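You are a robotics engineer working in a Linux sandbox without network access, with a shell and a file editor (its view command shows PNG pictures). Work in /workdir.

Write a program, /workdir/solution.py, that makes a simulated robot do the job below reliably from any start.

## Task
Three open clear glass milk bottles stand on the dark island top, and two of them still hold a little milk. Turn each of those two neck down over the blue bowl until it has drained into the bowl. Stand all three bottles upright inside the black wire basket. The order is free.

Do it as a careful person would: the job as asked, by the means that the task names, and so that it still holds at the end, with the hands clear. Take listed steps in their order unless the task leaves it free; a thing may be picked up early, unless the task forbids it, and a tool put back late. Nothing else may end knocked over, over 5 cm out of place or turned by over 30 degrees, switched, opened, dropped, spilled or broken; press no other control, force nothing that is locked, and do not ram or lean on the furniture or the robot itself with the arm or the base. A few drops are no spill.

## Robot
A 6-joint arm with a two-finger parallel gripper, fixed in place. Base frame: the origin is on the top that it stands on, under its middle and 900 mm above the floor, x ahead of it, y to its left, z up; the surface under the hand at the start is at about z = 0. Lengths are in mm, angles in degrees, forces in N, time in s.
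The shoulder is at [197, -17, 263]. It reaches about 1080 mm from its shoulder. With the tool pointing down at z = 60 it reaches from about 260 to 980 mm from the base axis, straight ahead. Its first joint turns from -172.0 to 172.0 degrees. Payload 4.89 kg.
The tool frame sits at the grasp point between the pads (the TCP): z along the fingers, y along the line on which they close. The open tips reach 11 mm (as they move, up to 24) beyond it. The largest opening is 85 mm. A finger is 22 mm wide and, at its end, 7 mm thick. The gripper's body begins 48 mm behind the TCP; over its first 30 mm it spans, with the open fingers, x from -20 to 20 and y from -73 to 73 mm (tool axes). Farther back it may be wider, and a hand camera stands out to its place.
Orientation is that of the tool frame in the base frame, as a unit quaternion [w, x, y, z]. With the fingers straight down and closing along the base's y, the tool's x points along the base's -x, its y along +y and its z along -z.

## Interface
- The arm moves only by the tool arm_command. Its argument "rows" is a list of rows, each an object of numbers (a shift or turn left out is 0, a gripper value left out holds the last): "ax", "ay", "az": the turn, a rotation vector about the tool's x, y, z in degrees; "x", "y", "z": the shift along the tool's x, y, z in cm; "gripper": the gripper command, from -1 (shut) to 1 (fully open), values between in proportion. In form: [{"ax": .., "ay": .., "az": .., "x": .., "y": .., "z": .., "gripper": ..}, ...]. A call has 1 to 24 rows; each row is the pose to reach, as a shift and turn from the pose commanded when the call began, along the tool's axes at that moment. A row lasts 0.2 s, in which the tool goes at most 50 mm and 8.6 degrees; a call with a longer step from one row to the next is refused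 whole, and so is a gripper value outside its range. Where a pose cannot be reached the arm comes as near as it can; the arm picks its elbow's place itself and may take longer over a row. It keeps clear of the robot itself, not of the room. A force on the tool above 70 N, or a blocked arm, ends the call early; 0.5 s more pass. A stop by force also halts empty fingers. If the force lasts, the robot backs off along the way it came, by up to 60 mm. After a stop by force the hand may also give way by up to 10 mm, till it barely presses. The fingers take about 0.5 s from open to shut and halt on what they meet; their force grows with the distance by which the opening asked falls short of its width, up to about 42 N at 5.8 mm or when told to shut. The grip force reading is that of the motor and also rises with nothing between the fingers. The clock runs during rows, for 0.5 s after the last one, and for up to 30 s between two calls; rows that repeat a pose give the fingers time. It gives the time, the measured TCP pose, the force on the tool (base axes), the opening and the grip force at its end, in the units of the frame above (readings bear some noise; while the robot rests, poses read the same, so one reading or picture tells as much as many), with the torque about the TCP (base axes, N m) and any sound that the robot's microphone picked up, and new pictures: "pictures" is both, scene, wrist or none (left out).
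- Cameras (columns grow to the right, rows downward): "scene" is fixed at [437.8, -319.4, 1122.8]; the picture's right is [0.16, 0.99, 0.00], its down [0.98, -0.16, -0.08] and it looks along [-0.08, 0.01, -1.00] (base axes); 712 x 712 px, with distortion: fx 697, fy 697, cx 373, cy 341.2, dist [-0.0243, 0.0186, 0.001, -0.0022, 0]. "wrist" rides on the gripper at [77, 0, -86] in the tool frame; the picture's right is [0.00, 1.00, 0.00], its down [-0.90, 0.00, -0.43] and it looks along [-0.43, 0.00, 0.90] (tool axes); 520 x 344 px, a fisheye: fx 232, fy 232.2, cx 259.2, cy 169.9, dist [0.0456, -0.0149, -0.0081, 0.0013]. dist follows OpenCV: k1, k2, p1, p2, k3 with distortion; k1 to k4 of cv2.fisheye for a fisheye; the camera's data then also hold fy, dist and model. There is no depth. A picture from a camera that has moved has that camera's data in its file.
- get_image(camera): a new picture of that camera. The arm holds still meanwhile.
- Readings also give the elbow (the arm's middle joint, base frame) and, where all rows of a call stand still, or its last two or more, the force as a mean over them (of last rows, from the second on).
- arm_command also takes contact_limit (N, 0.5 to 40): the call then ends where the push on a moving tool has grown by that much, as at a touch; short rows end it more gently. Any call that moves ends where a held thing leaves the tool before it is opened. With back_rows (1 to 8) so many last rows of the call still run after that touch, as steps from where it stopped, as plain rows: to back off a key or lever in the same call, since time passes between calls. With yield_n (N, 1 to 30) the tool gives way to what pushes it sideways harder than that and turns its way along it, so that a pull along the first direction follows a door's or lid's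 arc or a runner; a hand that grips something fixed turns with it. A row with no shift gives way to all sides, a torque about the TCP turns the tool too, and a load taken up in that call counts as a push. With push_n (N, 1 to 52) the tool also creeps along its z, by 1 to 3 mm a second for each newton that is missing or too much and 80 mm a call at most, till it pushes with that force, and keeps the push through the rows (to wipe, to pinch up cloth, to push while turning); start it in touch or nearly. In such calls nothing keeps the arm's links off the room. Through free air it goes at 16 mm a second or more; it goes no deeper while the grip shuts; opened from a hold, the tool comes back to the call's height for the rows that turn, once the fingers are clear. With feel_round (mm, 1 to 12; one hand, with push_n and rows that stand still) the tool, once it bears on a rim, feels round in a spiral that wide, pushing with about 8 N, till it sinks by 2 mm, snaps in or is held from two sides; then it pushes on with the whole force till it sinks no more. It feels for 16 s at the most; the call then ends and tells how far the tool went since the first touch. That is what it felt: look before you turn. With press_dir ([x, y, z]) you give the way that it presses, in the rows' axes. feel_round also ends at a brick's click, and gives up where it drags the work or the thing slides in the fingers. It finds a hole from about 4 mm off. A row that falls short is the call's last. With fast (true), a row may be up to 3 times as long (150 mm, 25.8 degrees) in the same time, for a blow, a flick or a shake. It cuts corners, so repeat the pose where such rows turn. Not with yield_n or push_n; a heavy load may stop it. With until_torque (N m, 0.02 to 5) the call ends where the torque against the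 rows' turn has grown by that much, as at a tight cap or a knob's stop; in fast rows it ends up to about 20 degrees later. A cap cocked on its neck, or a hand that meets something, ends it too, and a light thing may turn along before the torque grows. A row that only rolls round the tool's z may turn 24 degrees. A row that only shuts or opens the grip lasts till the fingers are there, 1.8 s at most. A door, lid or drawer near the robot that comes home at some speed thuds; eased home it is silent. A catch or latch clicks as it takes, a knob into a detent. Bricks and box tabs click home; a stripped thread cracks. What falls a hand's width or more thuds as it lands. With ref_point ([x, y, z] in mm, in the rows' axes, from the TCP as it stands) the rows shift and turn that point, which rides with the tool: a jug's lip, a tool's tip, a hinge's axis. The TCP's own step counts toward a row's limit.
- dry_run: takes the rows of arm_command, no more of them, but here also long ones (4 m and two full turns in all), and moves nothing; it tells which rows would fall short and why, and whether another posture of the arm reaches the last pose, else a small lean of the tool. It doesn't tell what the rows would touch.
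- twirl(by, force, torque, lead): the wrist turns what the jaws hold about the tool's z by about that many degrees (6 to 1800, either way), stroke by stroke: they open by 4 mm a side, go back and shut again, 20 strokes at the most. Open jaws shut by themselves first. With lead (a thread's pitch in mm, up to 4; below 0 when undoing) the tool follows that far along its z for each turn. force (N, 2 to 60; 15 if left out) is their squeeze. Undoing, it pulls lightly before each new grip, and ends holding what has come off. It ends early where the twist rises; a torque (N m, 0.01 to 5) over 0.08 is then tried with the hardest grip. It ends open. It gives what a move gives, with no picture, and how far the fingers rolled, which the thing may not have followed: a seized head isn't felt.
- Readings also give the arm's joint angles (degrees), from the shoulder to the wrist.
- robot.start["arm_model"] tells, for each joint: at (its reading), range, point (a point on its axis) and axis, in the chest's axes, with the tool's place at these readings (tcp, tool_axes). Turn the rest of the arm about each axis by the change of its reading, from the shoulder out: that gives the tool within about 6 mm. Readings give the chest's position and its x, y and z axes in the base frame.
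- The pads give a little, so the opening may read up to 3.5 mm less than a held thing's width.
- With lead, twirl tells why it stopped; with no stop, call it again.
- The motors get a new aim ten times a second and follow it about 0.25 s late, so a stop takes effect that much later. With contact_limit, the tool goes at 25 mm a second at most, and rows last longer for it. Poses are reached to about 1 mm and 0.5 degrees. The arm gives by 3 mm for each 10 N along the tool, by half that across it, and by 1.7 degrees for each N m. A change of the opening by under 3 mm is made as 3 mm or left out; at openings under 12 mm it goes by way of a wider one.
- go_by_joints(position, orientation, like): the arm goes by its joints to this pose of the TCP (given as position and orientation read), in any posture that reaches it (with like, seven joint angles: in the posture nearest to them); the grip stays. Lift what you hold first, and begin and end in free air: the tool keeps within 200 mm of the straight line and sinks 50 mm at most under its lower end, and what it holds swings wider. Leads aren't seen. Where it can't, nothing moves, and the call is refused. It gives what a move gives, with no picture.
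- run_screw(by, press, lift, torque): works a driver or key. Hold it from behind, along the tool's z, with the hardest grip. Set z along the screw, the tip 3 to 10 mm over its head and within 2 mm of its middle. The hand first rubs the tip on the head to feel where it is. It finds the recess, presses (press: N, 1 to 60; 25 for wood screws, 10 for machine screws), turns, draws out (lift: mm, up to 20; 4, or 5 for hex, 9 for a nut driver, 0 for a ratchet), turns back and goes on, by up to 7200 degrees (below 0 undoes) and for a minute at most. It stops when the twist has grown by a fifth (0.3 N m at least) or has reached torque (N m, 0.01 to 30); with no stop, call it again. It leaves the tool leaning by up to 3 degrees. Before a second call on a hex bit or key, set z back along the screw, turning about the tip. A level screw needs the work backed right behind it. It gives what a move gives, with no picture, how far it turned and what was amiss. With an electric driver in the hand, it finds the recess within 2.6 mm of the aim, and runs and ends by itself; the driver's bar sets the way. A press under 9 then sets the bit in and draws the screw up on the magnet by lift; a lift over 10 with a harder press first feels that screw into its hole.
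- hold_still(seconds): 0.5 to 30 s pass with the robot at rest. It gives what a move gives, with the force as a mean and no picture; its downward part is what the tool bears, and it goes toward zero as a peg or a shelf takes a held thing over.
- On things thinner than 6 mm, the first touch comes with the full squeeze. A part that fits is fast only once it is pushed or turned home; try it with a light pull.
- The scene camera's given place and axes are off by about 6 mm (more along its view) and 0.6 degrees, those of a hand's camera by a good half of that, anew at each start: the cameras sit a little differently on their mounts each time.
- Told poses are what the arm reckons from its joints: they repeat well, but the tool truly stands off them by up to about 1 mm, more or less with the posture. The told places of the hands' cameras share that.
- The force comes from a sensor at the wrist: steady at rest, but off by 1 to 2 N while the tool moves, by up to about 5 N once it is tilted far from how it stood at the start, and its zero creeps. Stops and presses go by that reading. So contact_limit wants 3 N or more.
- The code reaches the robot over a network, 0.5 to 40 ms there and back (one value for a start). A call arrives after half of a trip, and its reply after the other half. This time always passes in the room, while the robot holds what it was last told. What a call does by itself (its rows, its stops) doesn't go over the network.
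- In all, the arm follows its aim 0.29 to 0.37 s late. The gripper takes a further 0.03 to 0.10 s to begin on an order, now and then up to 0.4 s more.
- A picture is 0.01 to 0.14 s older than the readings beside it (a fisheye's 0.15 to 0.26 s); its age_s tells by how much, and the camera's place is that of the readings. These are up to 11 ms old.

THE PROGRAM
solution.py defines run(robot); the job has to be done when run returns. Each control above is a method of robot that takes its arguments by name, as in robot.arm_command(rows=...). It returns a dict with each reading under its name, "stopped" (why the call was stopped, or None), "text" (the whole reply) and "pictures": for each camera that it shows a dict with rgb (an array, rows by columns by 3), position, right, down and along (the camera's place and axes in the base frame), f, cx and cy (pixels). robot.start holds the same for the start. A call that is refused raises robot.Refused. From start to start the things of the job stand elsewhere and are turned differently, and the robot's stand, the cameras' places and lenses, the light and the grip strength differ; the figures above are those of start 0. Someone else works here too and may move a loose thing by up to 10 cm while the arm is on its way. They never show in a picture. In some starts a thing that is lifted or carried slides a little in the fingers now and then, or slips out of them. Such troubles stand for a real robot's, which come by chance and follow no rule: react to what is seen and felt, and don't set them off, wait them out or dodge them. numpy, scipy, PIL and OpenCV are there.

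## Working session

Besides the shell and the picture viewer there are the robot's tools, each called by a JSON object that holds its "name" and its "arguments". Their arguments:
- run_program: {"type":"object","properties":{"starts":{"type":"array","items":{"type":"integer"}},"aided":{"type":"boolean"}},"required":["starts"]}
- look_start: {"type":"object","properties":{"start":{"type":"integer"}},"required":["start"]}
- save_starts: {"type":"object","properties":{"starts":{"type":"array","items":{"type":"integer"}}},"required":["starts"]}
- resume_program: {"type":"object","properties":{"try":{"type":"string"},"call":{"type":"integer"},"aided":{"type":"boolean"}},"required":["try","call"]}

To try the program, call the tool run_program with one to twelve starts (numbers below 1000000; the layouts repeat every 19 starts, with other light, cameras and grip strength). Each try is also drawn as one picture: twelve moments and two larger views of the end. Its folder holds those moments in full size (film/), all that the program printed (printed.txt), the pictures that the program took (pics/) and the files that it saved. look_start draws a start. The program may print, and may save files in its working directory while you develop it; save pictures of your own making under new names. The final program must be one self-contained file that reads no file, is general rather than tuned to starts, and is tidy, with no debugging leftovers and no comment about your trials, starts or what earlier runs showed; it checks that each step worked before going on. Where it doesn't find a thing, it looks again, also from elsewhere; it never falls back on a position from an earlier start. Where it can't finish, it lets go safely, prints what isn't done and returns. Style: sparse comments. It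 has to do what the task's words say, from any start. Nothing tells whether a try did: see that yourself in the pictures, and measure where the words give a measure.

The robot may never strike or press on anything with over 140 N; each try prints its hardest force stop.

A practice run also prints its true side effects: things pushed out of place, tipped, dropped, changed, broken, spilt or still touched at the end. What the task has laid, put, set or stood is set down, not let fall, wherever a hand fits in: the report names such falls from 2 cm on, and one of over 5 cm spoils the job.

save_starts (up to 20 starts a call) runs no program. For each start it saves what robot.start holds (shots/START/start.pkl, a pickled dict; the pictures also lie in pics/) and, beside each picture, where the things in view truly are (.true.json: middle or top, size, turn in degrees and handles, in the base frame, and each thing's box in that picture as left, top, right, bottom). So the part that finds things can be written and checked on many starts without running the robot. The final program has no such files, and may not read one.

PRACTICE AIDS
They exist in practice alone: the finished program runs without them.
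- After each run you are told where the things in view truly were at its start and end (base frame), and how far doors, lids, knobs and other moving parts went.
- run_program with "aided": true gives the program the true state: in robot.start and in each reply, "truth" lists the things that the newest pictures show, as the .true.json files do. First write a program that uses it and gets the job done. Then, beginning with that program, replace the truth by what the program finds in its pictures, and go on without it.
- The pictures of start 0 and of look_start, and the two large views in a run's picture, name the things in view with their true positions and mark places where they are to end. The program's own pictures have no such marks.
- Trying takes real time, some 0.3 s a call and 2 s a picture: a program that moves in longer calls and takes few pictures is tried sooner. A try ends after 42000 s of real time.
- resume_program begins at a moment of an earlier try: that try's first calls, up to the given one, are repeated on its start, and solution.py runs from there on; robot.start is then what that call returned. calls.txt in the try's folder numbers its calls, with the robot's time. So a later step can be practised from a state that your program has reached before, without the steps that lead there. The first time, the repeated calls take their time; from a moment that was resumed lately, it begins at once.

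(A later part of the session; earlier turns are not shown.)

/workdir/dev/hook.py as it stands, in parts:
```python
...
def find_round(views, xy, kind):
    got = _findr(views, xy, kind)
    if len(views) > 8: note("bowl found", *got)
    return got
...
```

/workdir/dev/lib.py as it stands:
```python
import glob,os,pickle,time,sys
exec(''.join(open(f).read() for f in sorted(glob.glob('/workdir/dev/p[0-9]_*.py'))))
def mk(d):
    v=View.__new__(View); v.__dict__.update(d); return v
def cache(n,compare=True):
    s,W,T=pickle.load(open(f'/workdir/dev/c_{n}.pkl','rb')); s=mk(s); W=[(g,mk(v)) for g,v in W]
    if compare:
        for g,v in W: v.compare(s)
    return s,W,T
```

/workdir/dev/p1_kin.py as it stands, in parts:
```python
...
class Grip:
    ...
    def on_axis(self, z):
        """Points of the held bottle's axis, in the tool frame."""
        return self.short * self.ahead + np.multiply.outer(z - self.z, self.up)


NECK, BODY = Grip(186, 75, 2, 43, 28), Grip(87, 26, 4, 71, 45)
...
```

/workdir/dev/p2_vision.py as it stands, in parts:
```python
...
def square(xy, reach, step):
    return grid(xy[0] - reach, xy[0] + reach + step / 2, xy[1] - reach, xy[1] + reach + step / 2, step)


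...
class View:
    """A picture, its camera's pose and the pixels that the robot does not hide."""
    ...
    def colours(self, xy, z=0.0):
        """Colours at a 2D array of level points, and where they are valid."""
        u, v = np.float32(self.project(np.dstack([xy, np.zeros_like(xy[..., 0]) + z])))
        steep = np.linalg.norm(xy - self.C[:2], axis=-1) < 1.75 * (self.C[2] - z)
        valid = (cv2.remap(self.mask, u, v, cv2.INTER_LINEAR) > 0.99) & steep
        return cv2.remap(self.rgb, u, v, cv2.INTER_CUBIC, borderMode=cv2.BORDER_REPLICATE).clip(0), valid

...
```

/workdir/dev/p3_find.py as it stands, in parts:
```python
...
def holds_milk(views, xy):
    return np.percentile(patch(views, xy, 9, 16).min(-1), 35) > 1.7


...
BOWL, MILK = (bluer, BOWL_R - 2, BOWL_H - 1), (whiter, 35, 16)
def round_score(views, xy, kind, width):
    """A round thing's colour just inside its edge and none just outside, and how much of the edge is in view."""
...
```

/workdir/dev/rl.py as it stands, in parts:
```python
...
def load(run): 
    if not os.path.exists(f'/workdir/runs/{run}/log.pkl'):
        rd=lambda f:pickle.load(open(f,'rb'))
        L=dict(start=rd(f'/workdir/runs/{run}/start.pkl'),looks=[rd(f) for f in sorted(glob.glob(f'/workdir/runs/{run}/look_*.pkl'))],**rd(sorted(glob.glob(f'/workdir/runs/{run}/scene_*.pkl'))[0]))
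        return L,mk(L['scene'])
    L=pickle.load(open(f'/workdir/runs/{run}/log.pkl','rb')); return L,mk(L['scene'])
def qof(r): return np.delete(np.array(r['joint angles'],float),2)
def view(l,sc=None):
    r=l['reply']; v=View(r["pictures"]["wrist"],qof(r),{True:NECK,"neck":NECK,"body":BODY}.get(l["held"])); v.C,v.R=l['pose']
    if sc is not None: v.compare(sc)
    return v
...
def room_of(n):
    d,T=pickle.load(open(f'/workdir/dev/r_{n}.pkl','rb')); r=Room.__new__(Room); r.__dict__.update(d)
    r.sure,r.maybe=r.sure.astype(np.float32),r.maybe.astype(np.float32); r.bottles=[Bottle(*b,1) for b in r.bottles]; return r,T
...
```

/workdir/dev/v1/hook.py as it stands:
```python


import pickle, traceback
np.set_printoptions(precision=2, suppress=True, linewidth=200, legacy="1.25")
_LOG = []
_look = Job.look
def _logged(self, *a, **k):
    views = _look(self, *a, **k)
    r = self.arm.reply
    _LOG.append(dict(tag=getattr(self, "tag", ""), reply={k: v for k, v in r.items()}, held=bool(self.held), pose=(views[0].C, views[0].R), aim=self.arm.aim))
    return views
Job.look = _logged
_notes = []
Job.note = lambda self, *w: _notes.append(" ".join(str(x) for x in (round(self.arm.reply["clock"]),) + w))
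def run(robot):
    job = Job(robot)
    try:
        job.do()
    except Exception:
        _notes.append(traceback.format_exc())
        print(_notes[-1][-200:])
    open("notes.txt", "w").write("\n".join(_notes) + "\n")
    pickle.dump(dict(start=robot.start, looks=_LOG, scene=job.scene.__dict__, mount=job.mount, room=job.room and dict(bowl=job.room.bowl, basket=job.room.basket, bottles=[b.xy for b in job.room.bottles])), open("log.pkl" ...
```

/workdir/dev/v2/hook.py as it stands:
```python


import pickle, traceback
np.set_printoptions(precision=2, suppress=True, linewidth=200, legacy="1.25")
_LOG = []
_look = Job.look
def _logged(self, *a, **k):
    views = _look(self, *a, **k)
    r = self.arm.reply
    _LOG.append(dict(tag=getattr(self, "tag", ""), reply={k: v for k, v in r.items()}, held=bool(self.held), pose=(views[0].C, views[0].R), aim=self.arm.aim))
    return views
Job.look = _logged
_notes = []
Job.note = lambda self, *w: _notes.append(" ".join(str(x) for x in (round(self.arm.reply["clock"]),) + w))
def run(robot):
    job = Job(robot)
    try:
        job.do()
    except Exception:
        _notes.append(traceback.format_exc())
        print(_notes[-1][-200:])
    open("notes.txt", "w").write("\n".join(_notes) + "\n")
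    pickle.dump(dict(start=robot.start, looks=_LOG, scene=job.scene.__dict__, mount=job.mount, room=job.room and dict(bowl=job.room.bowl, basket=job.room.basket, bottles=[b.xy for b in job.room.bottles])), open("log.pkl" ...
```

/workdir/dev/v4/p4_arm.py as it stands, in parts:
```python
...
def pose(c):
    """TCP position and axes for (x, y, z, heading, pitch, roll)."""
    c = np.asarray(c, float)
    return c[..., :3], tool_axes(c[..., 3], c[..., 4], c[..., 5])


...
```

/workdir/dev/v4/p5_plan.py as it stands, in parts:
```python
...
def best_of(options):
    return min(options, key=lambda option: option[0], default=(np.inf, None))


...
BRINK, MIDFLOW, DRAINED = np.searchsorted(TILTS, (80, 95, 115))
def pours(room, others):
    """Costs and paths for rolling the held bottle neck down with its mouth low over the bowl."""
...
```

{"name": "run_program", "arguments": {"starts": [0,6,8,51,56,1,3,7], "aided": true}}

```text
start 0: the program ran to its end; ended at 549 s after 187 calls; force stops 0; side effects: none; picture: runs/018_start0/film.png
truly, at the start (base frame, mm): capped milk bottle middle [383.0, -194.0, 95.0], turned -90.0 degrees; soup bowl middle [390.0, -35.0, 30.0], turned 106.0 degrees; wire basket top [325.0, -610.0, 4.0], turned -180.0 degrees; capped milk bottle middle [470.0, -300.0, 95.0], turned -180.0 degrees; capped milk bottle middle [541.0, -160.0, 95.0], turned 82.0 degrees; dish cloth middle [248.0, -372.0, 1.0], its own corners [[350.0, -260.0, 3.0], [142.0, -269.0, 1.0], [150.0, -478.0, 1.0], [358.0, -469.0, 2.0]], 100% lying open; wire basket middle [325.0, -610.0, 52.0], turned -180.0 degrees
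truly, at the end (base frame, mm): capped milk bottle middle [257.0, -620.0, 100.0], turned -131.0 degrees; soup bowl middle [390.0, -35.0, 30.0], turned 106.0 degrees; wire basket top [325.0, -610.0, 4.0], turned 180.0 degrees; capped milk bottle middle [325.0, -571.0, 100.0], turned -126.0 degrees; capped milk bottle middle [393.0, -626.0, 100.0], turned 35.0 degrees; preserve jar middle [540.0, -450.0, 46.0], turned -110.0 degrees; wire basket middle [325.0, -610.0, 52.0], turned 180.0 degrees; breakfast cup middle [643.0, -424.0, 33.0], turned -165.0 degrees; dish cloth middle [248.0, -372.0, 1.0], its own corners [[350.0, -260.0, 3.0], [142.0, -269.0, 1.0], [150.0, -478.0, 1.0], [358.0, -469.0, 2.0]], 100% lying open; breakfast cup middle [634.0, -294.0, 33.0], turned 160.0 degrees; pepper mill top middle [381.0, -850.0, 118.0], turned to -0.0 degrees (shut 0.0, open 360.0); teaspoon middle [566.0, -750.0, 3.0], turned -160.0 degrees; spoon stand middle [511.0, -840.0, 135.0], turned -180.0 degrees
truly, parts that move: pepper mill top turns from 0 (shut) to 360 (open) degrees: -0 at the start, -0 to -0 on the way, -0 at the end

start 6: the program ran to its end; ended at 504 s after 169 calls; force stops 0; side effects: none; picture: runs/018_start6/film.png
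truly, at the start (base frame, mm): capped milk bottle middle [400.0, -100.0, 95.0], turned -180.0 degrees; soup bowl middle [390.0, 100.0, 30.0], turned -180.0 degrees; wire basket top [325.0, -560.0, 4.0], turned -180.0 degrees; capped milk bottle middle [470.0, -250.0, 95.0], turned -180.0 degrees; capped milk bottle middle [494.0, -31.0, 95.0], turned -100.0 degrees; jar lid middle [660.0, 20.0, 99.0], turned -180.0 degrees; empty jar middle [660.0, 20.0, 52.0], turned -180.0 degrees; breakfast cup middle [634.0, -244.0, 33.0], turned 160.0 degrees; preserve jar middle [540.0, -400.0, 46.0], turned -110.0 degrees; breakfast cup middle [643.0, -374.0, 33.0], turned -165.0 degrees; batter bowl middle [600.0, 190.0, 46.0], turned -180.0 degrees
truly, at the end (base frame, mm): capped milk bottle middle [262.0, -573.0, 100.0], turned 148.0 degrees; soup bowl middle [390.0, 100.0, 30.0], turned -180.0 degrees; wire basket top [325.0, -560.0, 4.0], turned -180.0 degrees; capped milk bottle middle [324.0, -520.0, 100.0], turned -134.0 degrees; capped milk bottle middle [393.0, -576.0, 100.0], turned -156.0 degrees; preserve jar middle [540.0, -400.0, 46.0], turned -110.0 degrees; wire basket middle [325.0, -560.0, 52.0], turned -180.0 degrees; breakfast cup middle [643.0, -374.0, 33.0], turned -165.0 degrees; dish cloth middle [248.0, -322.0, 1.0], its own corners [[350.0, -210.0, 3.0], [142.0, -219.0, 1.0], [150.0, -428.0, 1.0], [358.0, -419.0, 2.0]], 100% lying open; breakfast cup middle [634.0, -244.0, 33.0], turned 160.0 degrees; pepper mill top middle [381.0, -800.0, 118.0], turned to -0.0 degrees (shut 0.0, open 360.0); teaspoon middle [566.0, -700.0, 3.0], turned -160.0 degrees; spoon stand middle [511.0, -790.0, 135.0], turned -180.0 degrees
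truly, parts that move: pepper mill top turns from 0 (shut) to 360 (open) degrees: -0 at the start, -0 to -0 on the way, -0 at the end

start 8: the program ran to its end; ended at 526 s after 178 calls; force stops 0; side effects: none; picture: runs/018_start8/film.png
truly, at the start (base frame, mm): capped milk bottle middle [558.0, -136.0, 95.0], turned 97.0 degrees; soup bowl middle [390.0, 50.0, 30.0], turned -180.0 degrees; wire basket top [447.0, -659.0, 4.0], turned -177.0 degrees; capped milk bottle middle [403.0, -385.0, 95.0], turned -3.0 degrees; capped milk bottle middle [527.0, -39.0, 95.0], turned 0.0 degrees; dish cloth middle [248.0, -372.0, 1.0], its own corners [[350.0, -260.0, 3.0], [142.0, -269.0, 1.0], [150.0, -478.0, 1.0], [358.0, -469.0, 2.0]], 100% lying open
truly, at the end (base frame, mm): capped milk bottle middle [381.0, -674.0, 100.0], turned 4.0 degrees; soup bowl middle [390.0, 50.0, 30.0], turned -180.0 degrees; wire basket top [447.0, -659.0, 4.0], turned -177.0 degrees; capped milk bottle middle [446.0, -621.0, 100.0], turned 74.0 degrees; capped milk bottle middle [516.0, -671.0, 100.0], turned -142.0 degrees; preserve jar middle [540.0, -450.0, 46.0], turned -110.0 degrees; wire basket middle [447.0, -659.0, 52.0], turned -177.0 degrees; breakfast cup middle [643.0, -424.0, 33.0], turned -165.0 degrees; breakfast cup middle [634.0, -294.0, 33.0], turned 160.0 degrees; dish cloth middle [248.0, -372.0, 1.0], its own corners [[350.0, -260.0, 3.0], [142.0, -269.0, 1.0], [150.0, -478.0, 1.0], [358.0, -469.0, 2.0]], 100% lying open; teaspoon middle [566.0, -750.0, 3.0], turned -160.0 degrees; pepper mill top middle [381.0, -850.0, 118.0], turned to -0.0 degrees (shut 0.0, open 360.0); spoon stand middle [511.0, -840.0, 135.0],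 turned -180.0 degrees
truly, parts that move: pepper mill top turns from 0 (shut) to 360 (open) degrees: -0 at the start, -0 to -0 on the way, -0 at the end

start 51: the program ran to its end; ended at 508 s after 172 calls; force stops 0; side effects: none; picture: runs/018_start51/film.png
truly, at the start (base frame, mm): capped milk bottle middle [307.0, -210.0, 95.0], turned 3.0 degrees; soup bowl middle [367.0, 50.0, 30.0], turned -175.0 degrees; wire basket top [325.0, -610.0, 4.0], turned -180.0 degrees; capped milk bottle middle [501.0, -314.0, 95.0], turned -99.0 degrees; capped milk bottle middle [530.0, -130.0, 95.0], turned -180.0 degrees; dish cloth middle [248.0, -372.0, 1.0], its own corners [[350.0, -260.0, 3.0], [142.0, -269.0, 1.0], [150.0, -478.0, 1.0], [358.0, -469.0, 2.0]], 100% lying open; wire basket middle [325.0, -610.0, 52.0], turned -180.0 degrees; preserve jar middle [540.0, -450.0, 46.0], turned -110.0 degrees
truly, at the end (base frame, mm): capped milk bottle middle [263.0, -625.0, 100.0], turned -16.0 degrees; soup bowl middle [367.0, 50.0, 30.0], turned -175.0 degrees; wire basket top [325.0, -610.0, 4.0], turned -180.0 degrees; capped milk bottle middle [323.0, -571.0, 100.0], turned 7.0 degrees; capped milk bottle middle [388.0, -628.0, 100.0], turned 129.0 degrees; preserve jar middle [540.0, -450.0, 46.0], turned -110.0 degrees; wire basket middle [325.0, -610.0, 52.0], turned -180.0 degrees; breakfast cup middle [643.0, -424.0, 33.0], turned -165.0 degrees; dish cloth middle [248.0, -372.0, 1.0], its own corners [[350.0, -260.0, 3.0], [142.0, -269.0, 1.0], [150.0, -478.0, 1.0], [358.0, -469.0, 2.0]], 100% lying open; breakfast cup middle [634.0, -294.0, 33.0], turned 160.0 degrees; pepper mill top middle [381.0, -850.0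, 118.0], turned to -0.0 degrees (shut 0.0, open 360.0); teaspoon middle [566.0, -750.0, 3.0], turned -160.0 degrees; spoon stand middle [511.0, -840.0, 135.0], turned -180.0 degrees
truly, parts that move: pepper mill top turns from 0 (shut) to 360 (open) degrees: -0 at the start, -0 to -0 on the way, -0 at the end

start 56: the program ran to its end; ended at 661 s after 231 calls; force stops 0; side effects: none; picture: runs/018_start56/film.png
truly, at the start (base frame, mm): capped milk bottle middle [380.0, -154.0, 95.0], turned 51.0 degrees; soup bowl middle [394.0, 156.0, 30.0], turned 157.0 degrees; wire basket top [715.0, -445.0, 4.0], turned -140.0 degrees; capped milk bottle middle [677.0, -11.0, 95.0], turned -143.0 degrees; capped milk bottle middle [609.0, 161.0, 95.0], turned 134.0 degrees; jar lid middle [629.0, 304.0, 99.0], turned -135.0 degrees; empty jar middle [629.0, 304.0, 52.0], turned -135.0 degrees; breakfast cup middle [798.0, 99.0, 33.0], turned -155.0 degrees
truly, at the end (base frame, mm): capped milk bottle middle [757.0, -394.0, 100.0], turned -25.0 degrees; soup bowl middle [394.0, 156.0, 30.0], turned 157.0 degrees; wire basket top [715.0, -445.0, 4.0], turned -140.0 degrees; capped milk bottle middle [656.0, -470.0, 100.0], turned 80.0 degrees; capped milk bottle middle [742.0, -478.0, 100.0], turned -14.0 degrees; dish cloth middle [580.0, -229.0, 1.0], its own corners [[573.0, -78.0, 3.0], [432.0, -231.0, 1.0], [586.0, -373.0, 1.0], [726.0, -220.0, 2.0]], 100% lying open; wire basket middle [715.0, -445.0, 52.0], turned -140.0 degrees; preserve jar middle [841.0, -78.0, 46.0], turned -65.0 degrees; salt jar lid middle [948.0, -551.0, 99.0], turned -160.0 degrees; pepper mill top middle [1012.0, -473.0, 118.0], turned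 to -0.0 degrees (shut 0.0, open 360.0)
truly, parts that move: pepper mill top turns from 0 (shut) to 360 (open) degrees: -0 at the start, -0 to -0 on the way, -0 at the end

start 1: the program ran to its end; ended at 685 s after 249 calls; force stops 0; side effects: none; picture: runs/018_start1/film.png
truly, at the start (base frame, mm): capped milk bottle middle [270.0, 184.0, 95.0], turned 141.0 degrees; soup bowl middle [205.0, 347.0, 30.0], turned -135.0 degrees; wire basket top [575.0, -248.0, 4.0], turned -141.0 degrees; capped milk bottle middle [498.0, 139.0, 95.0], turned 42.0 degrees; capped milk bottle middle [454.0, 274.0, 95.0], turned 48.0 degrees; jar lid middle [452.0, 481.0, 99.0], turned -135.0 degrees; batter bowl middle [290.0, 559.0, 46.0], turned -135.0 degrees; egg middle [64.0, 393.0, 36.0], turned -131.0 degrees; milk jug middle [97.0, 208.0, 60.0], turned -55.0 degrees; egg middle [30.0, 354.0, 36.0], turned -131.0 degrees; empty jar middle [452.0, 481.0, 52.0], turned -135.0 degrees; egg middle [25.0, 428.0, 36.0], turned -131.0 degrees; egg middle [-9.0, 388.0, 36.0], turned -131.0 degrees; small egg rack middle [11.0, 371.0, 18.0], turned -131.0 degrees
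truly, at the end (base frame, mm): capped milk bottle middle [532.0, -302.0, 100.0], turned 97.0 degrees; soup bowl middle [205.0, 347.0, 30.0], turned -135.0 degrees; wire basket top [575.0, -248.0, 4.0], turned -141.0 degrees; capped milk bottle middle [554.0, -216.0, 100.0], turned 82.0 degrees; capped milk bottle middle [634.0, -224.0, 100.0], turned -8.0 degrees; wire basket middle [575.0, -248.0, 52.0], turned -141.0 degrees; preserve jar middle [665.0, 99.0, 46.0], turned -65.0 degrees; pepper mill top middle [835.0, -296.0, 118.0], turned to -0.0 degrees (shut 0.0, open 360.0); salt jar lid middle [771.0, -374.0, 99.0], turned -160.0 degrees; salt shaker lid middle [831.0, -364.0, 130.0], turned -135.0 degrees; spoon stand middle [920.0, -197.0, 135.0], turned -135.0 degrees; dish cloth middle [403.0, -53.0, 1.0], its own corners [[396.0, 99.0, 3.0], [255.0, -54.0, 1.0], [409.0, -196.0, 1.0], [549.0, -43.0, 2.0]], 100% lying open; pepper mill middle [835.0, -296.0, 50.0], turned -135.0 degrees; teaspoon middle [895.0, -95.0, 3.0], turned -115.0 degrees; salt jar middle [771.0, -374.0, 52.0], turned -160.0 degrees; breakfast cup middle [720.0, 190.0, 33.0], turned -120.0 degrees
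truly, parts that move: pepper mill top turns from 0 (shut) to 360 (open) degrees: -0 at the start, -0 to -0 on the way, -0 at the end

start 3: the program ran to its end; ended at 589 s after 210 calls; force stops 0; side effects: none; picture: runs/018_start3/film.png
truly, at the start (base frame, mm): capped milk bottle middle [346.0, -218.0, 95.0], turned -2.0 degrees; soup bowl middle [381.0, -21.0, 30.0], turned -84.0 degrees; wire basket top [325.0, -610.0, 4.0], turned -180.0 degrees; capped milk bottle middle [406.0, -309.0, 95.0], turned 89.0 degrees; capped milk bottle middle [657.0, -136.0, 95.0], turned -175.0 degrees; preserve jar middle [540.0, -450.0, 46.0], turned -110.0 degrees; wire basket middle [325.0, -610.0, 52.0], turned -180.0 degrees; breakfast cup middle [643.0, -424.0, 33.0], turned -165.0 degrees; dish cloth middle [248.0, -372.0, 1.0], its own corners [[350.0, -260.0, 3.0], [142.0, -269.0, 1.0], [150.0, -478.0, 1.0], [358.0, -469.0, 2.0]], 100% lying open; breakfast cup middle [634.0, -294.0, 33.0], turned 160.0 degrees
truly, at the end (base frame, mm): capped milk bottle middle [327.0, -572.0, 100.0], turned 52.0 degrees; soup bowl middle [381.0, -21.0, 30.0], turned -84.0 degrees; wire basket top [325.0, -610.0, 4.0], turned 180.0 degrees; capped milk bottle middle [258.0, -624.0, 100.0], turned 73.0 degrees; capped milk bottle middle [392.0, -626.0, 100.0], turned 127.0 degrees; preserve jar middle [540.0, -450.0, 46.0], turned -110.0 degrees; wire basket middle [325.0, -610.0, 52.0], turned 180.0 degrees; breakfast cup middle [643.0, -424.0, 33.0], turned -165.0 degrees; dish cloth middle [248.0, -372.0, 1.0], its own corners [[350.0, -260.0, 3.0], [142.0, -269.0, 1.0], [150.0, -478.0, 1.0], [358.0, -469.0, 2.0]], 100% lying open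; breakfast cup middle [634.0, -294.0, 33.0], turned 160.0 degrees; pepper mill top middle [381.0, -850.0, 118.0], turned to -0.0 degrees (shut 0.0, open 360.0); teaspoon middle [566.0, -750.0, 3.0], turned -160.0 degrees; spoon stand middle [511.0, -840.0, 135.0], turned -180.0 degrees
truly, parts that move: pepper mill top turns from 0 (shut) to 360 (open) degrees: -0 at the start, -0 to -0 on the way, -0 at the end

start 7: the program ran to its end; ended at 652 s after 226 calls; force stops 0; side effects: none; picture: runs/018_start7/film.png
truly, at the start (base frame, mm): capped milk bottle middle [455.0, -68.0, 95.0], turned -6.0 degrees; soup bowl middle [390.0, 100.0, 30.0], turned -180.0 degrees; wire basket top [325.0, -560.0, 4.0], turned -180.0 degrees; capped milk bottle middle [492.0, -237.0, 95.0], turned 5.0 degrees; capped milk bottle middle [581.0, -86.0, 95.0], turned -176.0 degrees; preserve jar middle [540.0, -400.0, 46.0], turned -110.0 degrees; dish cloth middle [248.0, -322.0, 1.0], its own corners [[350.0, -210.0, 3.0], [142.0, -219.0, 1.0], [150.0, -428.0, 1.0], [358.0, -419.0, 2.0]], 100% lying open; breakfast cup middle [634.0, -244.0, 33.0], turned 160.0 degrees; breakfast cup middle [643.0, -374.0, 33.0], turned -165.0 degrees; wire basket middle [325.0, -560.0, 52.0], turned -180.0 degrees
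truly, at the end (base frame, mm): capped milk bottle middle [262.0, -576.0, 100.0], turned -48.0 degrees; soup bowl middle [390.0, 100.0, 30.0], turned 180.0 degrees; wire basket top [325.0, -560.0, 4.0], turned -180.0 degrees; capped milk bottle middle [323.0, -521.0, 100.0], turned 51.0 degrees; capped milk bottle middle [391.0, -576.0, 100.0], turned 133.0 degrees; preserve jar middle [540.0, -400.0, 46.0], turned -110.0 degrees; wire basket middle [325.0, -560.0, 52.0], turned -180.0 degrees; breakfast cup middle [643.0, -374.0, 33.0], turned -165.0 degrees; dish cloth middle [248.0, -322.0, 1.0], its own corners [[350.0, -210.0, 3.0], [142.0, -219.0, 1.0], [150.0, -428.0, 1.0], [358.0, -419.0, 2.0]], 100% lying open; breakfast cup middle [634.0, -244.0, 33.0], turned 160.0 degrees; pepper mill top middle [381.0, -800.0, 118.0], turned to -0.0 degrees (shut 0.0, open 360.0); teaspoon middle [566.0, -700.0, 3.0], turned -160.0 degrees; spoon stand middle [511.0, -790.0, 135.0], turned -180.0 degrees
truly, parts that move: pepper mill top turns from 0 (shut) to 360 (open) degrees: -0 at the start, -0 to -0 on the way, -0 at the end
```

```bash
cd /workdir/runs; for s in 0 6 8 51 56 1 3 7; do echo == $s; grep -E "HIGH|slide|SLIP|touch|TROUBLE|search|moved|> pick|> survey" 018_start$s/notes.txt | sed 's/stopped in.*//; s/array//g; s/\[[-0-9., ]*\] $//' | cut -d' ' -f3- | cut -c1-330 | paste -sd'|' | sed 's/|> pick/\n> pick/g' ; done
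```

```text
== 0
> survey
> pick [ 540.5 -159.5] False N|slide 0.923 single [0, 17, -1] 43.5 ('true', -0.3, 0)|touch set_down 5.6 43.2 
> pick [ 383. -193.] True B|slide 2.5 single [0, 49, 2] 73.3 ('true', -0.6, 0)|touch set_down 0.6 69.2 
> pick [ 383. -193.] False N|SLIPPED [ 386.7 -193.2  243.8] clock: 288.3 position: [386.7, -193.2, 243.8] orientation: [-0.114, 0.487, 0.864, 0.064] ft_force: [-0.1, 0.3, -0.6] moment: [-0.01, 0.01, 0.0] gripper_width: 0.0 finger_force: 33.2 joint angles: [-52.4, -3.8, 0.0, 121.8, 103.1, 88.3, 6.1] elbow: [47.9, 26.9, 687.0] joints allow a turn about the to
> pick [ 385.5 -192.5] False N|slide -2.269 single [0, 8, 7] 44.0 ('true', -0.0, 0)|touch set_down 5.3 44.0 
> pick [ 469.5 -300. ] True B|slide 1.0 single [40, 49, 0] 72.8 ('true', 0.2, 0)|touch set_down 0.5 71.2 
> pick [ 469.5 -300. ] False N|slide -2.038 single [0, 5, -3] 42.8 ('true', -0.0, 0)|touch set_down 12.3 40.5 
== 6
> survey
> pick [495.5 -32. ] False N|slide -1.538 single [28, 14, -2] 40.7 ('true', 0.3, 0)|touch set_down 7.6 40.7 
> pick [ 401.5 -100. ] True B|slide 3.0 single [23, 49, 3] 72.9 ('true', 0.9, 0)|touch set_down 2.0 72.5 
> pick [ 401.5 -100. ] False N|slide 0.192 single [0, 0, 0] 43.7 ('true', 0.4, 0)|touch set_down 5.3 43.7 
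> pick [ 471.5 -249.5] True B|slide -1.5 single [17, 47, -2] 73.3 ('true', -0.1, 0)|touch set_down 0.4 72.5 
> pick [ 471.5 -249.5] False N|slide -1.769 single [28, 11, -1] 43.7 ('true', -0.7, 0)|touch set_down 5.2 42.8 
== 8
> survey
> pick [527.5 -39. ] False N|slide -1.538 single [25, -4, -2] 42.8 ('true', 0.6, 0)|touch set_down 5.1 42.3 
> pick [ 559.5 -135.5] True B|slide -1.0 single [39, 48, -1] 68.1 ('true', 0.8, 0)|touch set_down 4.5 68.1 
> pick [ 559.5 -135.5] False N
> pick [ 564. -121.] False N|slide 2.154 single [27, 6, 1] 43.9 ('true', 0.3, 0)|touch set_down 5.6 43.9 
> pick [ 403.5 -386. ] True B|slide -1.0 single [18, 49, -1] 70.8 ('true', 0.2, 0)|touch set_down 10.7 68.1 
> pick [ 403.5 -386. ] False N|slide -2.038 single [26, 7, -1] 41.6 ('true', -0.3, 0)|touch set_down 4.5 41.2 
== 51
> survey
> pick [ 529.5 -130. ] False N|slide 1.423 single [29, 14, 1] 43.9 ('true', -0.0, 0)|touch set_down 6.2 43.6 
> pick [ 307. -211.] True B|slide 0.5 single [11, 49, 0] 69.5 ('true', 0.3, 0)|touch set_down 1.2 68.0 
> pick [ 307. -211.] False N|slide 5.846 single [28, 11, 6] 40.7 ('true', 4.9, 0)|touch set_down 10.1 40.3 
> pick [ 500.5 -314.5] True B|slide 1.0 single [27, 49, 0] 72.7 ('true', 0.5, 0)|touch set_down 5.9 68.0 
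> pick [ 452.5 -298.5] False N|slide -2.038 single [28, -5, -1] 42.8 ('true', 0.6, 0)|touch set_down 5.5 42.8 
== 56
> survey
> pick [609.5 161. ] False N|slide 1.654 single [26, -4, 1] 42.9 ('true', 0.9, 0)|touch set_down 6.3 42.0 
> pick [ 380.5 -154.5] True B|slide 28.5 single [12, 46, 28] 70.8 ('true', 28.2, 0)|touch set_down 27.8 70.5 
> pick [ 380.5 -154.5] True B|slide 39.0 single [16, 48, 39] 68.7 ('true', 38.0, 1)|touch set_down 38.2 68.7 
> pick [ 381.5 -156. ] True B|slide -1.0 single [-2, 49, -1] 69.9 ('true', 0.5, 0)|touch set_down 0.5 68.1 
> pick [ 381. -153.] False N|slide -0.308 single [28, 6, 0] 40.8 ('true', 0.1, 0)|touch set_down 5.4 40.8 
> pick [679. -11.] True B|slide 15.0 single [6, 49, 15] 70.5 ('true', 18.0, 0)|touch set_down 17.9 70.5 
> pick [679. -11.] True B|slide -3.0 single [7, 48, -3] 69.9 ('true', 0.6, 0)|touch set_down 1.4 68.1 
> pick [679.  -11.5] False N|slide 0.423 single [27, 14, 0] 42.0 ('true', -0.3, 0)|touch set_down 5.4 41.1 
== 1
> survey
> pick [454. 275.] False N|HIGH 13|slide 12.5 single [26, 16, 11] 43.9 ('true', 12.9, 0)|touch set_down 12.7 43.9 
> pick [454. 275.] False N|slide 2.154 single [26, 17, 1] 43.9 ('true', -0.4, 0)|touch set_down 5.3 43.9 
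> pick [270. 184.] True B|HIGH 14|slide 12.5 single [26, 49, 13] 70.8 ('true', 14.7, 0)|touch set_down 14.0 70.8 
> pick [270. 184.] True B|slide -1.5 single [2, 49, -2] 70.1 ('true', 0.3, 0)|touch set_down 0.6 70.1 
> pick [222.  168.5] False N|HIGH 20|slide 21.115 single [28, 3, 21] 40.8 ('true', 20.0, 0)|touch set_down 20.7 40.8 
> pick [222.5 168. ] False N|slide -1.038 single [26, -4, -1] 40.3 ('true', -0.4, 0)|touch set_down 5.3 40.3 
> pick [498.  139.5] True B|HIGH 0|slide -1.0 single [29, 48, 0] 72.0 ('true', 0.1, 0)|touch set_down 0.8 72.0 
> pick [498.  139.5] False N|HIGH 16|slide 13.962 single [26, 3, 13] 43.7 ('true', 16.6, 0)|touch set_down 16.3 43.7 
> pick [494.  139.5] False N|slide -2.769 single [27, 16, -2] 43.7 ('true', -0.1, 0)|touch set_down 5.6 43.7 
== 3
> survey
> pick [ 657.  -135.5] False N|HIGH 16|slide 17.654 single [28, 6, 16] 43.6 ('true', 15.9, 0)|touch set_down 16.0 43.6 
> pick [ 657.  -135.5] False N|slide 1.654 single [28, 8, 2] 43.6 ('true', 0.4, 0)|touch set_down 5.8 43.6 
> pick [ 406.5 -309. ] True B|HIGH 0|slide 1.0 single [48, 49, 1] 71.3 ('true', 0.2, 0)|touch set_down 0.7 71.3 
> pick [ 406.5 -309. ] False N|HIGH 13|slide 11.5 single [28, 0, 10] 40.7 ('true', 12.2, 0)|touch set_down 12.8 40.7 
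> pick [ 407.5 -305.5] False N|slide -2.769 single [28, 0, -3] 40.3 ('true', -0.7, 0)|touch set_down 4.7 40.3 
> pick [ 346.5 -217.5] True B|HIGH 0|slide -1.0 single [32, 48, -1] 69.5 ('true', 0.1, 0)|touch set_down 0.0 69.5 
> pick [ 346.5 -217.5] False N|HIGH 10|slide 7.077 single [28, -1, 10] 41.0 ('true', 10.0, 0)|touch set_down 15.0 41.0 
== 7
> survey
> pick [581. -87.] False N|HIGH 10|slide 12.0 single [26, -2, 14] 43.9 ('true', 11.2, 0)|touch set_down 10.5 43.9 
> pick [581. -87.] False N|slide 2.654 single [25, -4, 3] 43.9 ('true', 0.4, 0)|touch set_down 5.3 43.9 
> pick [454.5 -68. ] True B|HIGH 25|slide 25.5 single [10, 42, 26] 71.1 ('true', 24.4, 0)|touch set_down 24.8 71.1 
> pick [454.5 -68. ] True B|slide -1.0 single [20, 49, -1] 70.4 ('true', -0.2, 0)|touch set_down 0.5 70.4 
> pick [454.  -68.5] False N|HIGH 20|slide 18.154 single [27, 16, 18] 43.2 ('true', 20.7, 0)|touch set_down 20.8 43.2 
> pick [454.5 -65.5] False N|slide -0.308 single [27, 1, -1] 43.2 ('true', -1.0, 0)|touch set_down 4.7 43.2 
> pick [ 491.5 -237. ] True B|HIGH 0|slide 0.5 single [42, 49, 0] 73.1 ('true', -0.1, 0)|touch set_down 0.7 73.1 
> pick [ 491.5 -237. ] False N|HIGH 0|slide 5.115 single [26, -3, 0] 42.5 ('true', 0.0, 0)|touch set_down 5.4 42.2 
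```

```bash
cd /workdir/dev; mkdir -p v5; cp p[0-9]_*.py hook.py v5/; cat > t47.py <<'E'
from rl import *
for n in range(19,38):
    room,T=room_of(n); ms=[b for b in room.bottles if b.milk]; out=[]
    for others in ([ms[0].xy],[ms[1].xy],[]):
        c,(top,path)=best_of(pours(room,others)); p,R=pose(path); m=p+R@BODY.on_axis(190.); up=R@BODY.up
        out.append('tilt %.0f mouth z %.0f..%.0f'%(np.degrees(np.arccos(up[-1,2])),m[MIDFLOW,2],m[-1,2]))
    print(n,*out,sep=' | ',flush=True)
E
timeout 500 python t47.py
cat > t48.py <<'E'
from rl import *
rows=[]
for run in sys.argv[1:]:
    L,sc=load(run); ims=[]; room=L['looks'][-1]['room']
    ls=[l for l in L['looks'] if 'scene' in l['reply']['pictures']]
    best=max(ls[-3:],key=lambda l:View(l['reply']['pictures']['scene'],qof(l['reply'])).colours(square(room['bowl'],130,8),0)[1].mean())
    s=View(best['reply']['pictures']['scene'],qof(best['reply'])); s.C,s.R=sc.C,sc.R
    im=np.uint8(s.colours(square(room['bowl'],150,1)[:300,:300],20)[0].clip(0,255)); cv2.putText(im,run,(4,14),0,.5,(0,255,0),1); rows.append(im)
rows+=[0*rows[0]]*(-len(rows)%4)
cv2.imwrite('a.png',np.vstack([np.hstack(rows[i:i+4]) for i in range(0,len(rows),4)])[...,::-1])
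E
python t48.py $(cd ../runs; ls -d 017_* 018_*)
```

```text
19 | tilt 145 mouth z 161..180 | tilt 145 mouth z 101..86 | tilt 145 mouth z 101..86
20 | tilt 145 mouth z 101..122 | tilt 145 mouth z 98..86 | tilt 145 mouth z 98..86
21 | tilt 145 mouth z 157..90 | tilt 145 mouth z 98..86 | tilt 145 mouth z 98..86
22 | tilt 145 mouth z 98..86 | tilt 145 mouth z 98..86 | tilt 145 mouth z 98..86
23 | tilt 145 mouth z 98..86 | tilt 145 mouth z 98..86 | tilt 145 mouth z 98..86
24 | tilt 145 mouth z 157..86 | tilt 145 mouth z 98..86 | tilt 145 mouth z 98..86
25 | tilt 145 mouth z 101..86 | tilt 145 mouth z 98..86 | tilt 145 mouth z 98..86
26 | tilt 145 mouth z 133..86 | tilt 145 mouth z 98..86 | tilt 145 mouth z 98..86
27 | tilt 145 mouth z 101..136 | tilt 145 mouth z 98..86 | tilt 145 mouth z 98..86
28 | tilt 145 mouth z 125..180 | tilt 145 mouth z 98..86 | tilt 145 mouth z 98..86
29 | tilt 145 mouth z 98..86 | tilt 145 mouth z 98..86 | tilt 145 mouth z 98..86
30 | tilt 145 mouth z 157..98 | tilt 145 mouth z 98..86 | tilt 145 mouth z 98..86
31 | tilt 145 mouth z 98..86 | tilt 145 mouth z 98..86 | tilt 145 mouth z 98..86
32 | tilt 145 mouth z 98..86 | tilt 145 mouth z 98..86 | tilt 145 mouth z 98..86
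33 | tilt 145 mouth z 101..110 | tilt 145 mouth z 145..86 | tilt 145 mouth z 98..86
34 | tilt 145 mouth z 117..154 | tilt 145 mouth z 98..86 | tilt 145 mouth z 98..86
35 | tilt 145 mouth z 105..192 | tilt 145 mouth z 98..86 | tilt 145 mouth z 98..86
36 | tilt 145 mouth z 161..102 | tilt 145 mouth z 101..86 | tilt 145 mouth z 101..86
37 | tilt 145 mouth z 98..86 | tilt 145 mouth z 98..86 | tilt 145 mouth z 98..86
```

View /workdir/dev/a.png

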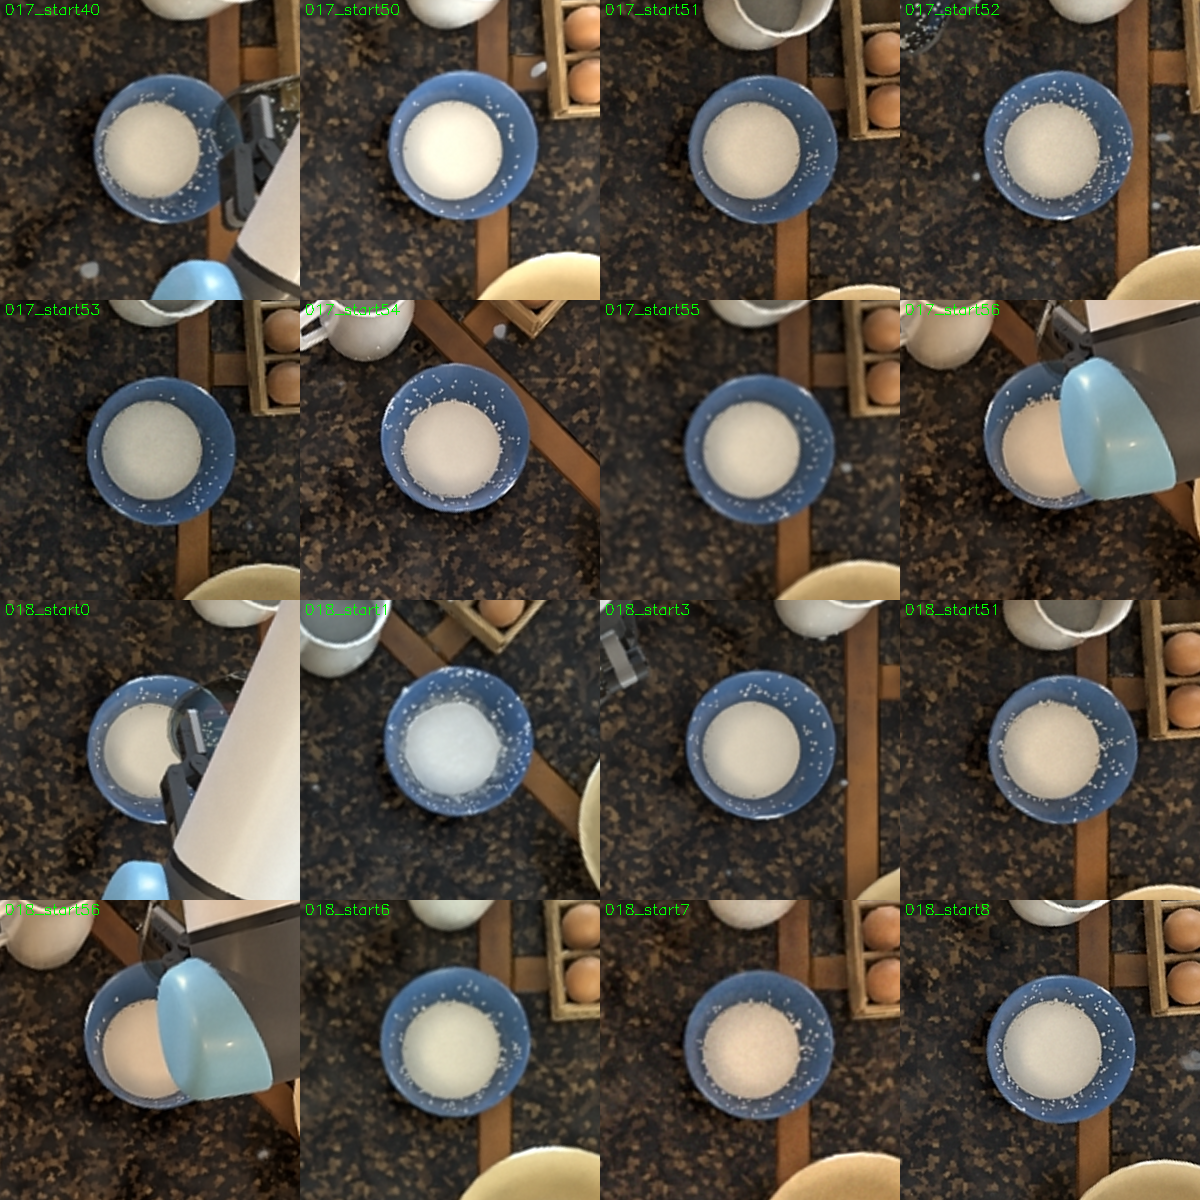

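```bash
cd /workdir/dev; cat > t49.py <<'E'
from rl import *
R={'B':[],'M':[]}
for run in sys.argv[1:]:
    L,sc=load(run)
    for i,l in enumerate(L['looks']):
        if l['tag'] in('bottle_stays',) or (l['tag']=='pick' and 'scene' in l['reply']['pictures']):
            r=l['reply']; V=[view(l)]
            if 'scene' in r['pictures']:
                s=View(r['pictures']['scene'],qof(r),{"neck":NECK,"body":BODY}.get(l['held'])); s.C,s.R=sc.C,sc.R; V.append(s)
            allb=[b[0] for b in l['room']['bottles']]
            for xy,kind in [(l['room']['bowl'],BOWL)]+[(b[0],MILK) for b in l['room']['bottles'] if b[1] and not b[2]]:
                (before,),(seen,)=round_score(V,xy[None],kind,6); now,score=find_round(V,square(xy,120,8),kind); k='BM'[kind is MILK]
                d=np.linalg.norm(now-xy); other=kind is MILK and min(np.linalg.norm(now-b) for b in allb if b is not xy)<60
                R[k].append((before,seen,score,d))
                if seen>.25 and not other and d>8 and score>1.2*before and score>(.2 if k=='B' else .45): print(run,i,l['tag'],k,'before %.2f seen %.2f now %.2f d %.0f'%(before,seen,score,d),k=='M' and holds_milk(V,now),flush=True)
for k,a in R.items():
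    a=np.array(a); print(k,len(a),'seen>.25: %.2f'%(a[:,1]>.25).mean(),'before pct',100*np.percentile(a[a[:,1]>.25,0],[0,2,10,50]))
E
(timeout 560 python t49.py $(cd ../runs; ls -d 017_* 016_start[0135]) > o1.txt 2>&1 &); timeout 560 python t49.py $(cd ../runs; ls -d 018_* 016_start{7,9,10,11}); sleep 10; cat o1.txt
```

```text
016_start11 27 bottle_stays B before 0.15 seen 0.67 now 0.22 d 10 False
B 134 seen>.25: 0.91 before pct [-1.2 17.5 30.6 62.4]
M 140 seen>.25: 0.80 before pct [17.5 39.7 65.  78.8]
016_start1 39 bottle_stays B before 0.20 seen 0.69 now 0.35 d 10 False
017_start53 12 bottle_stays M before 0.27 seen 0.38 now 0.48 d 146 True
B 129 seen>.25: 0.89 before pct [16.1 21.7 34.5 65.8]
M 129 seen>.25: 0.82 before pct [17.4 51.5 59.1 78.6]
```

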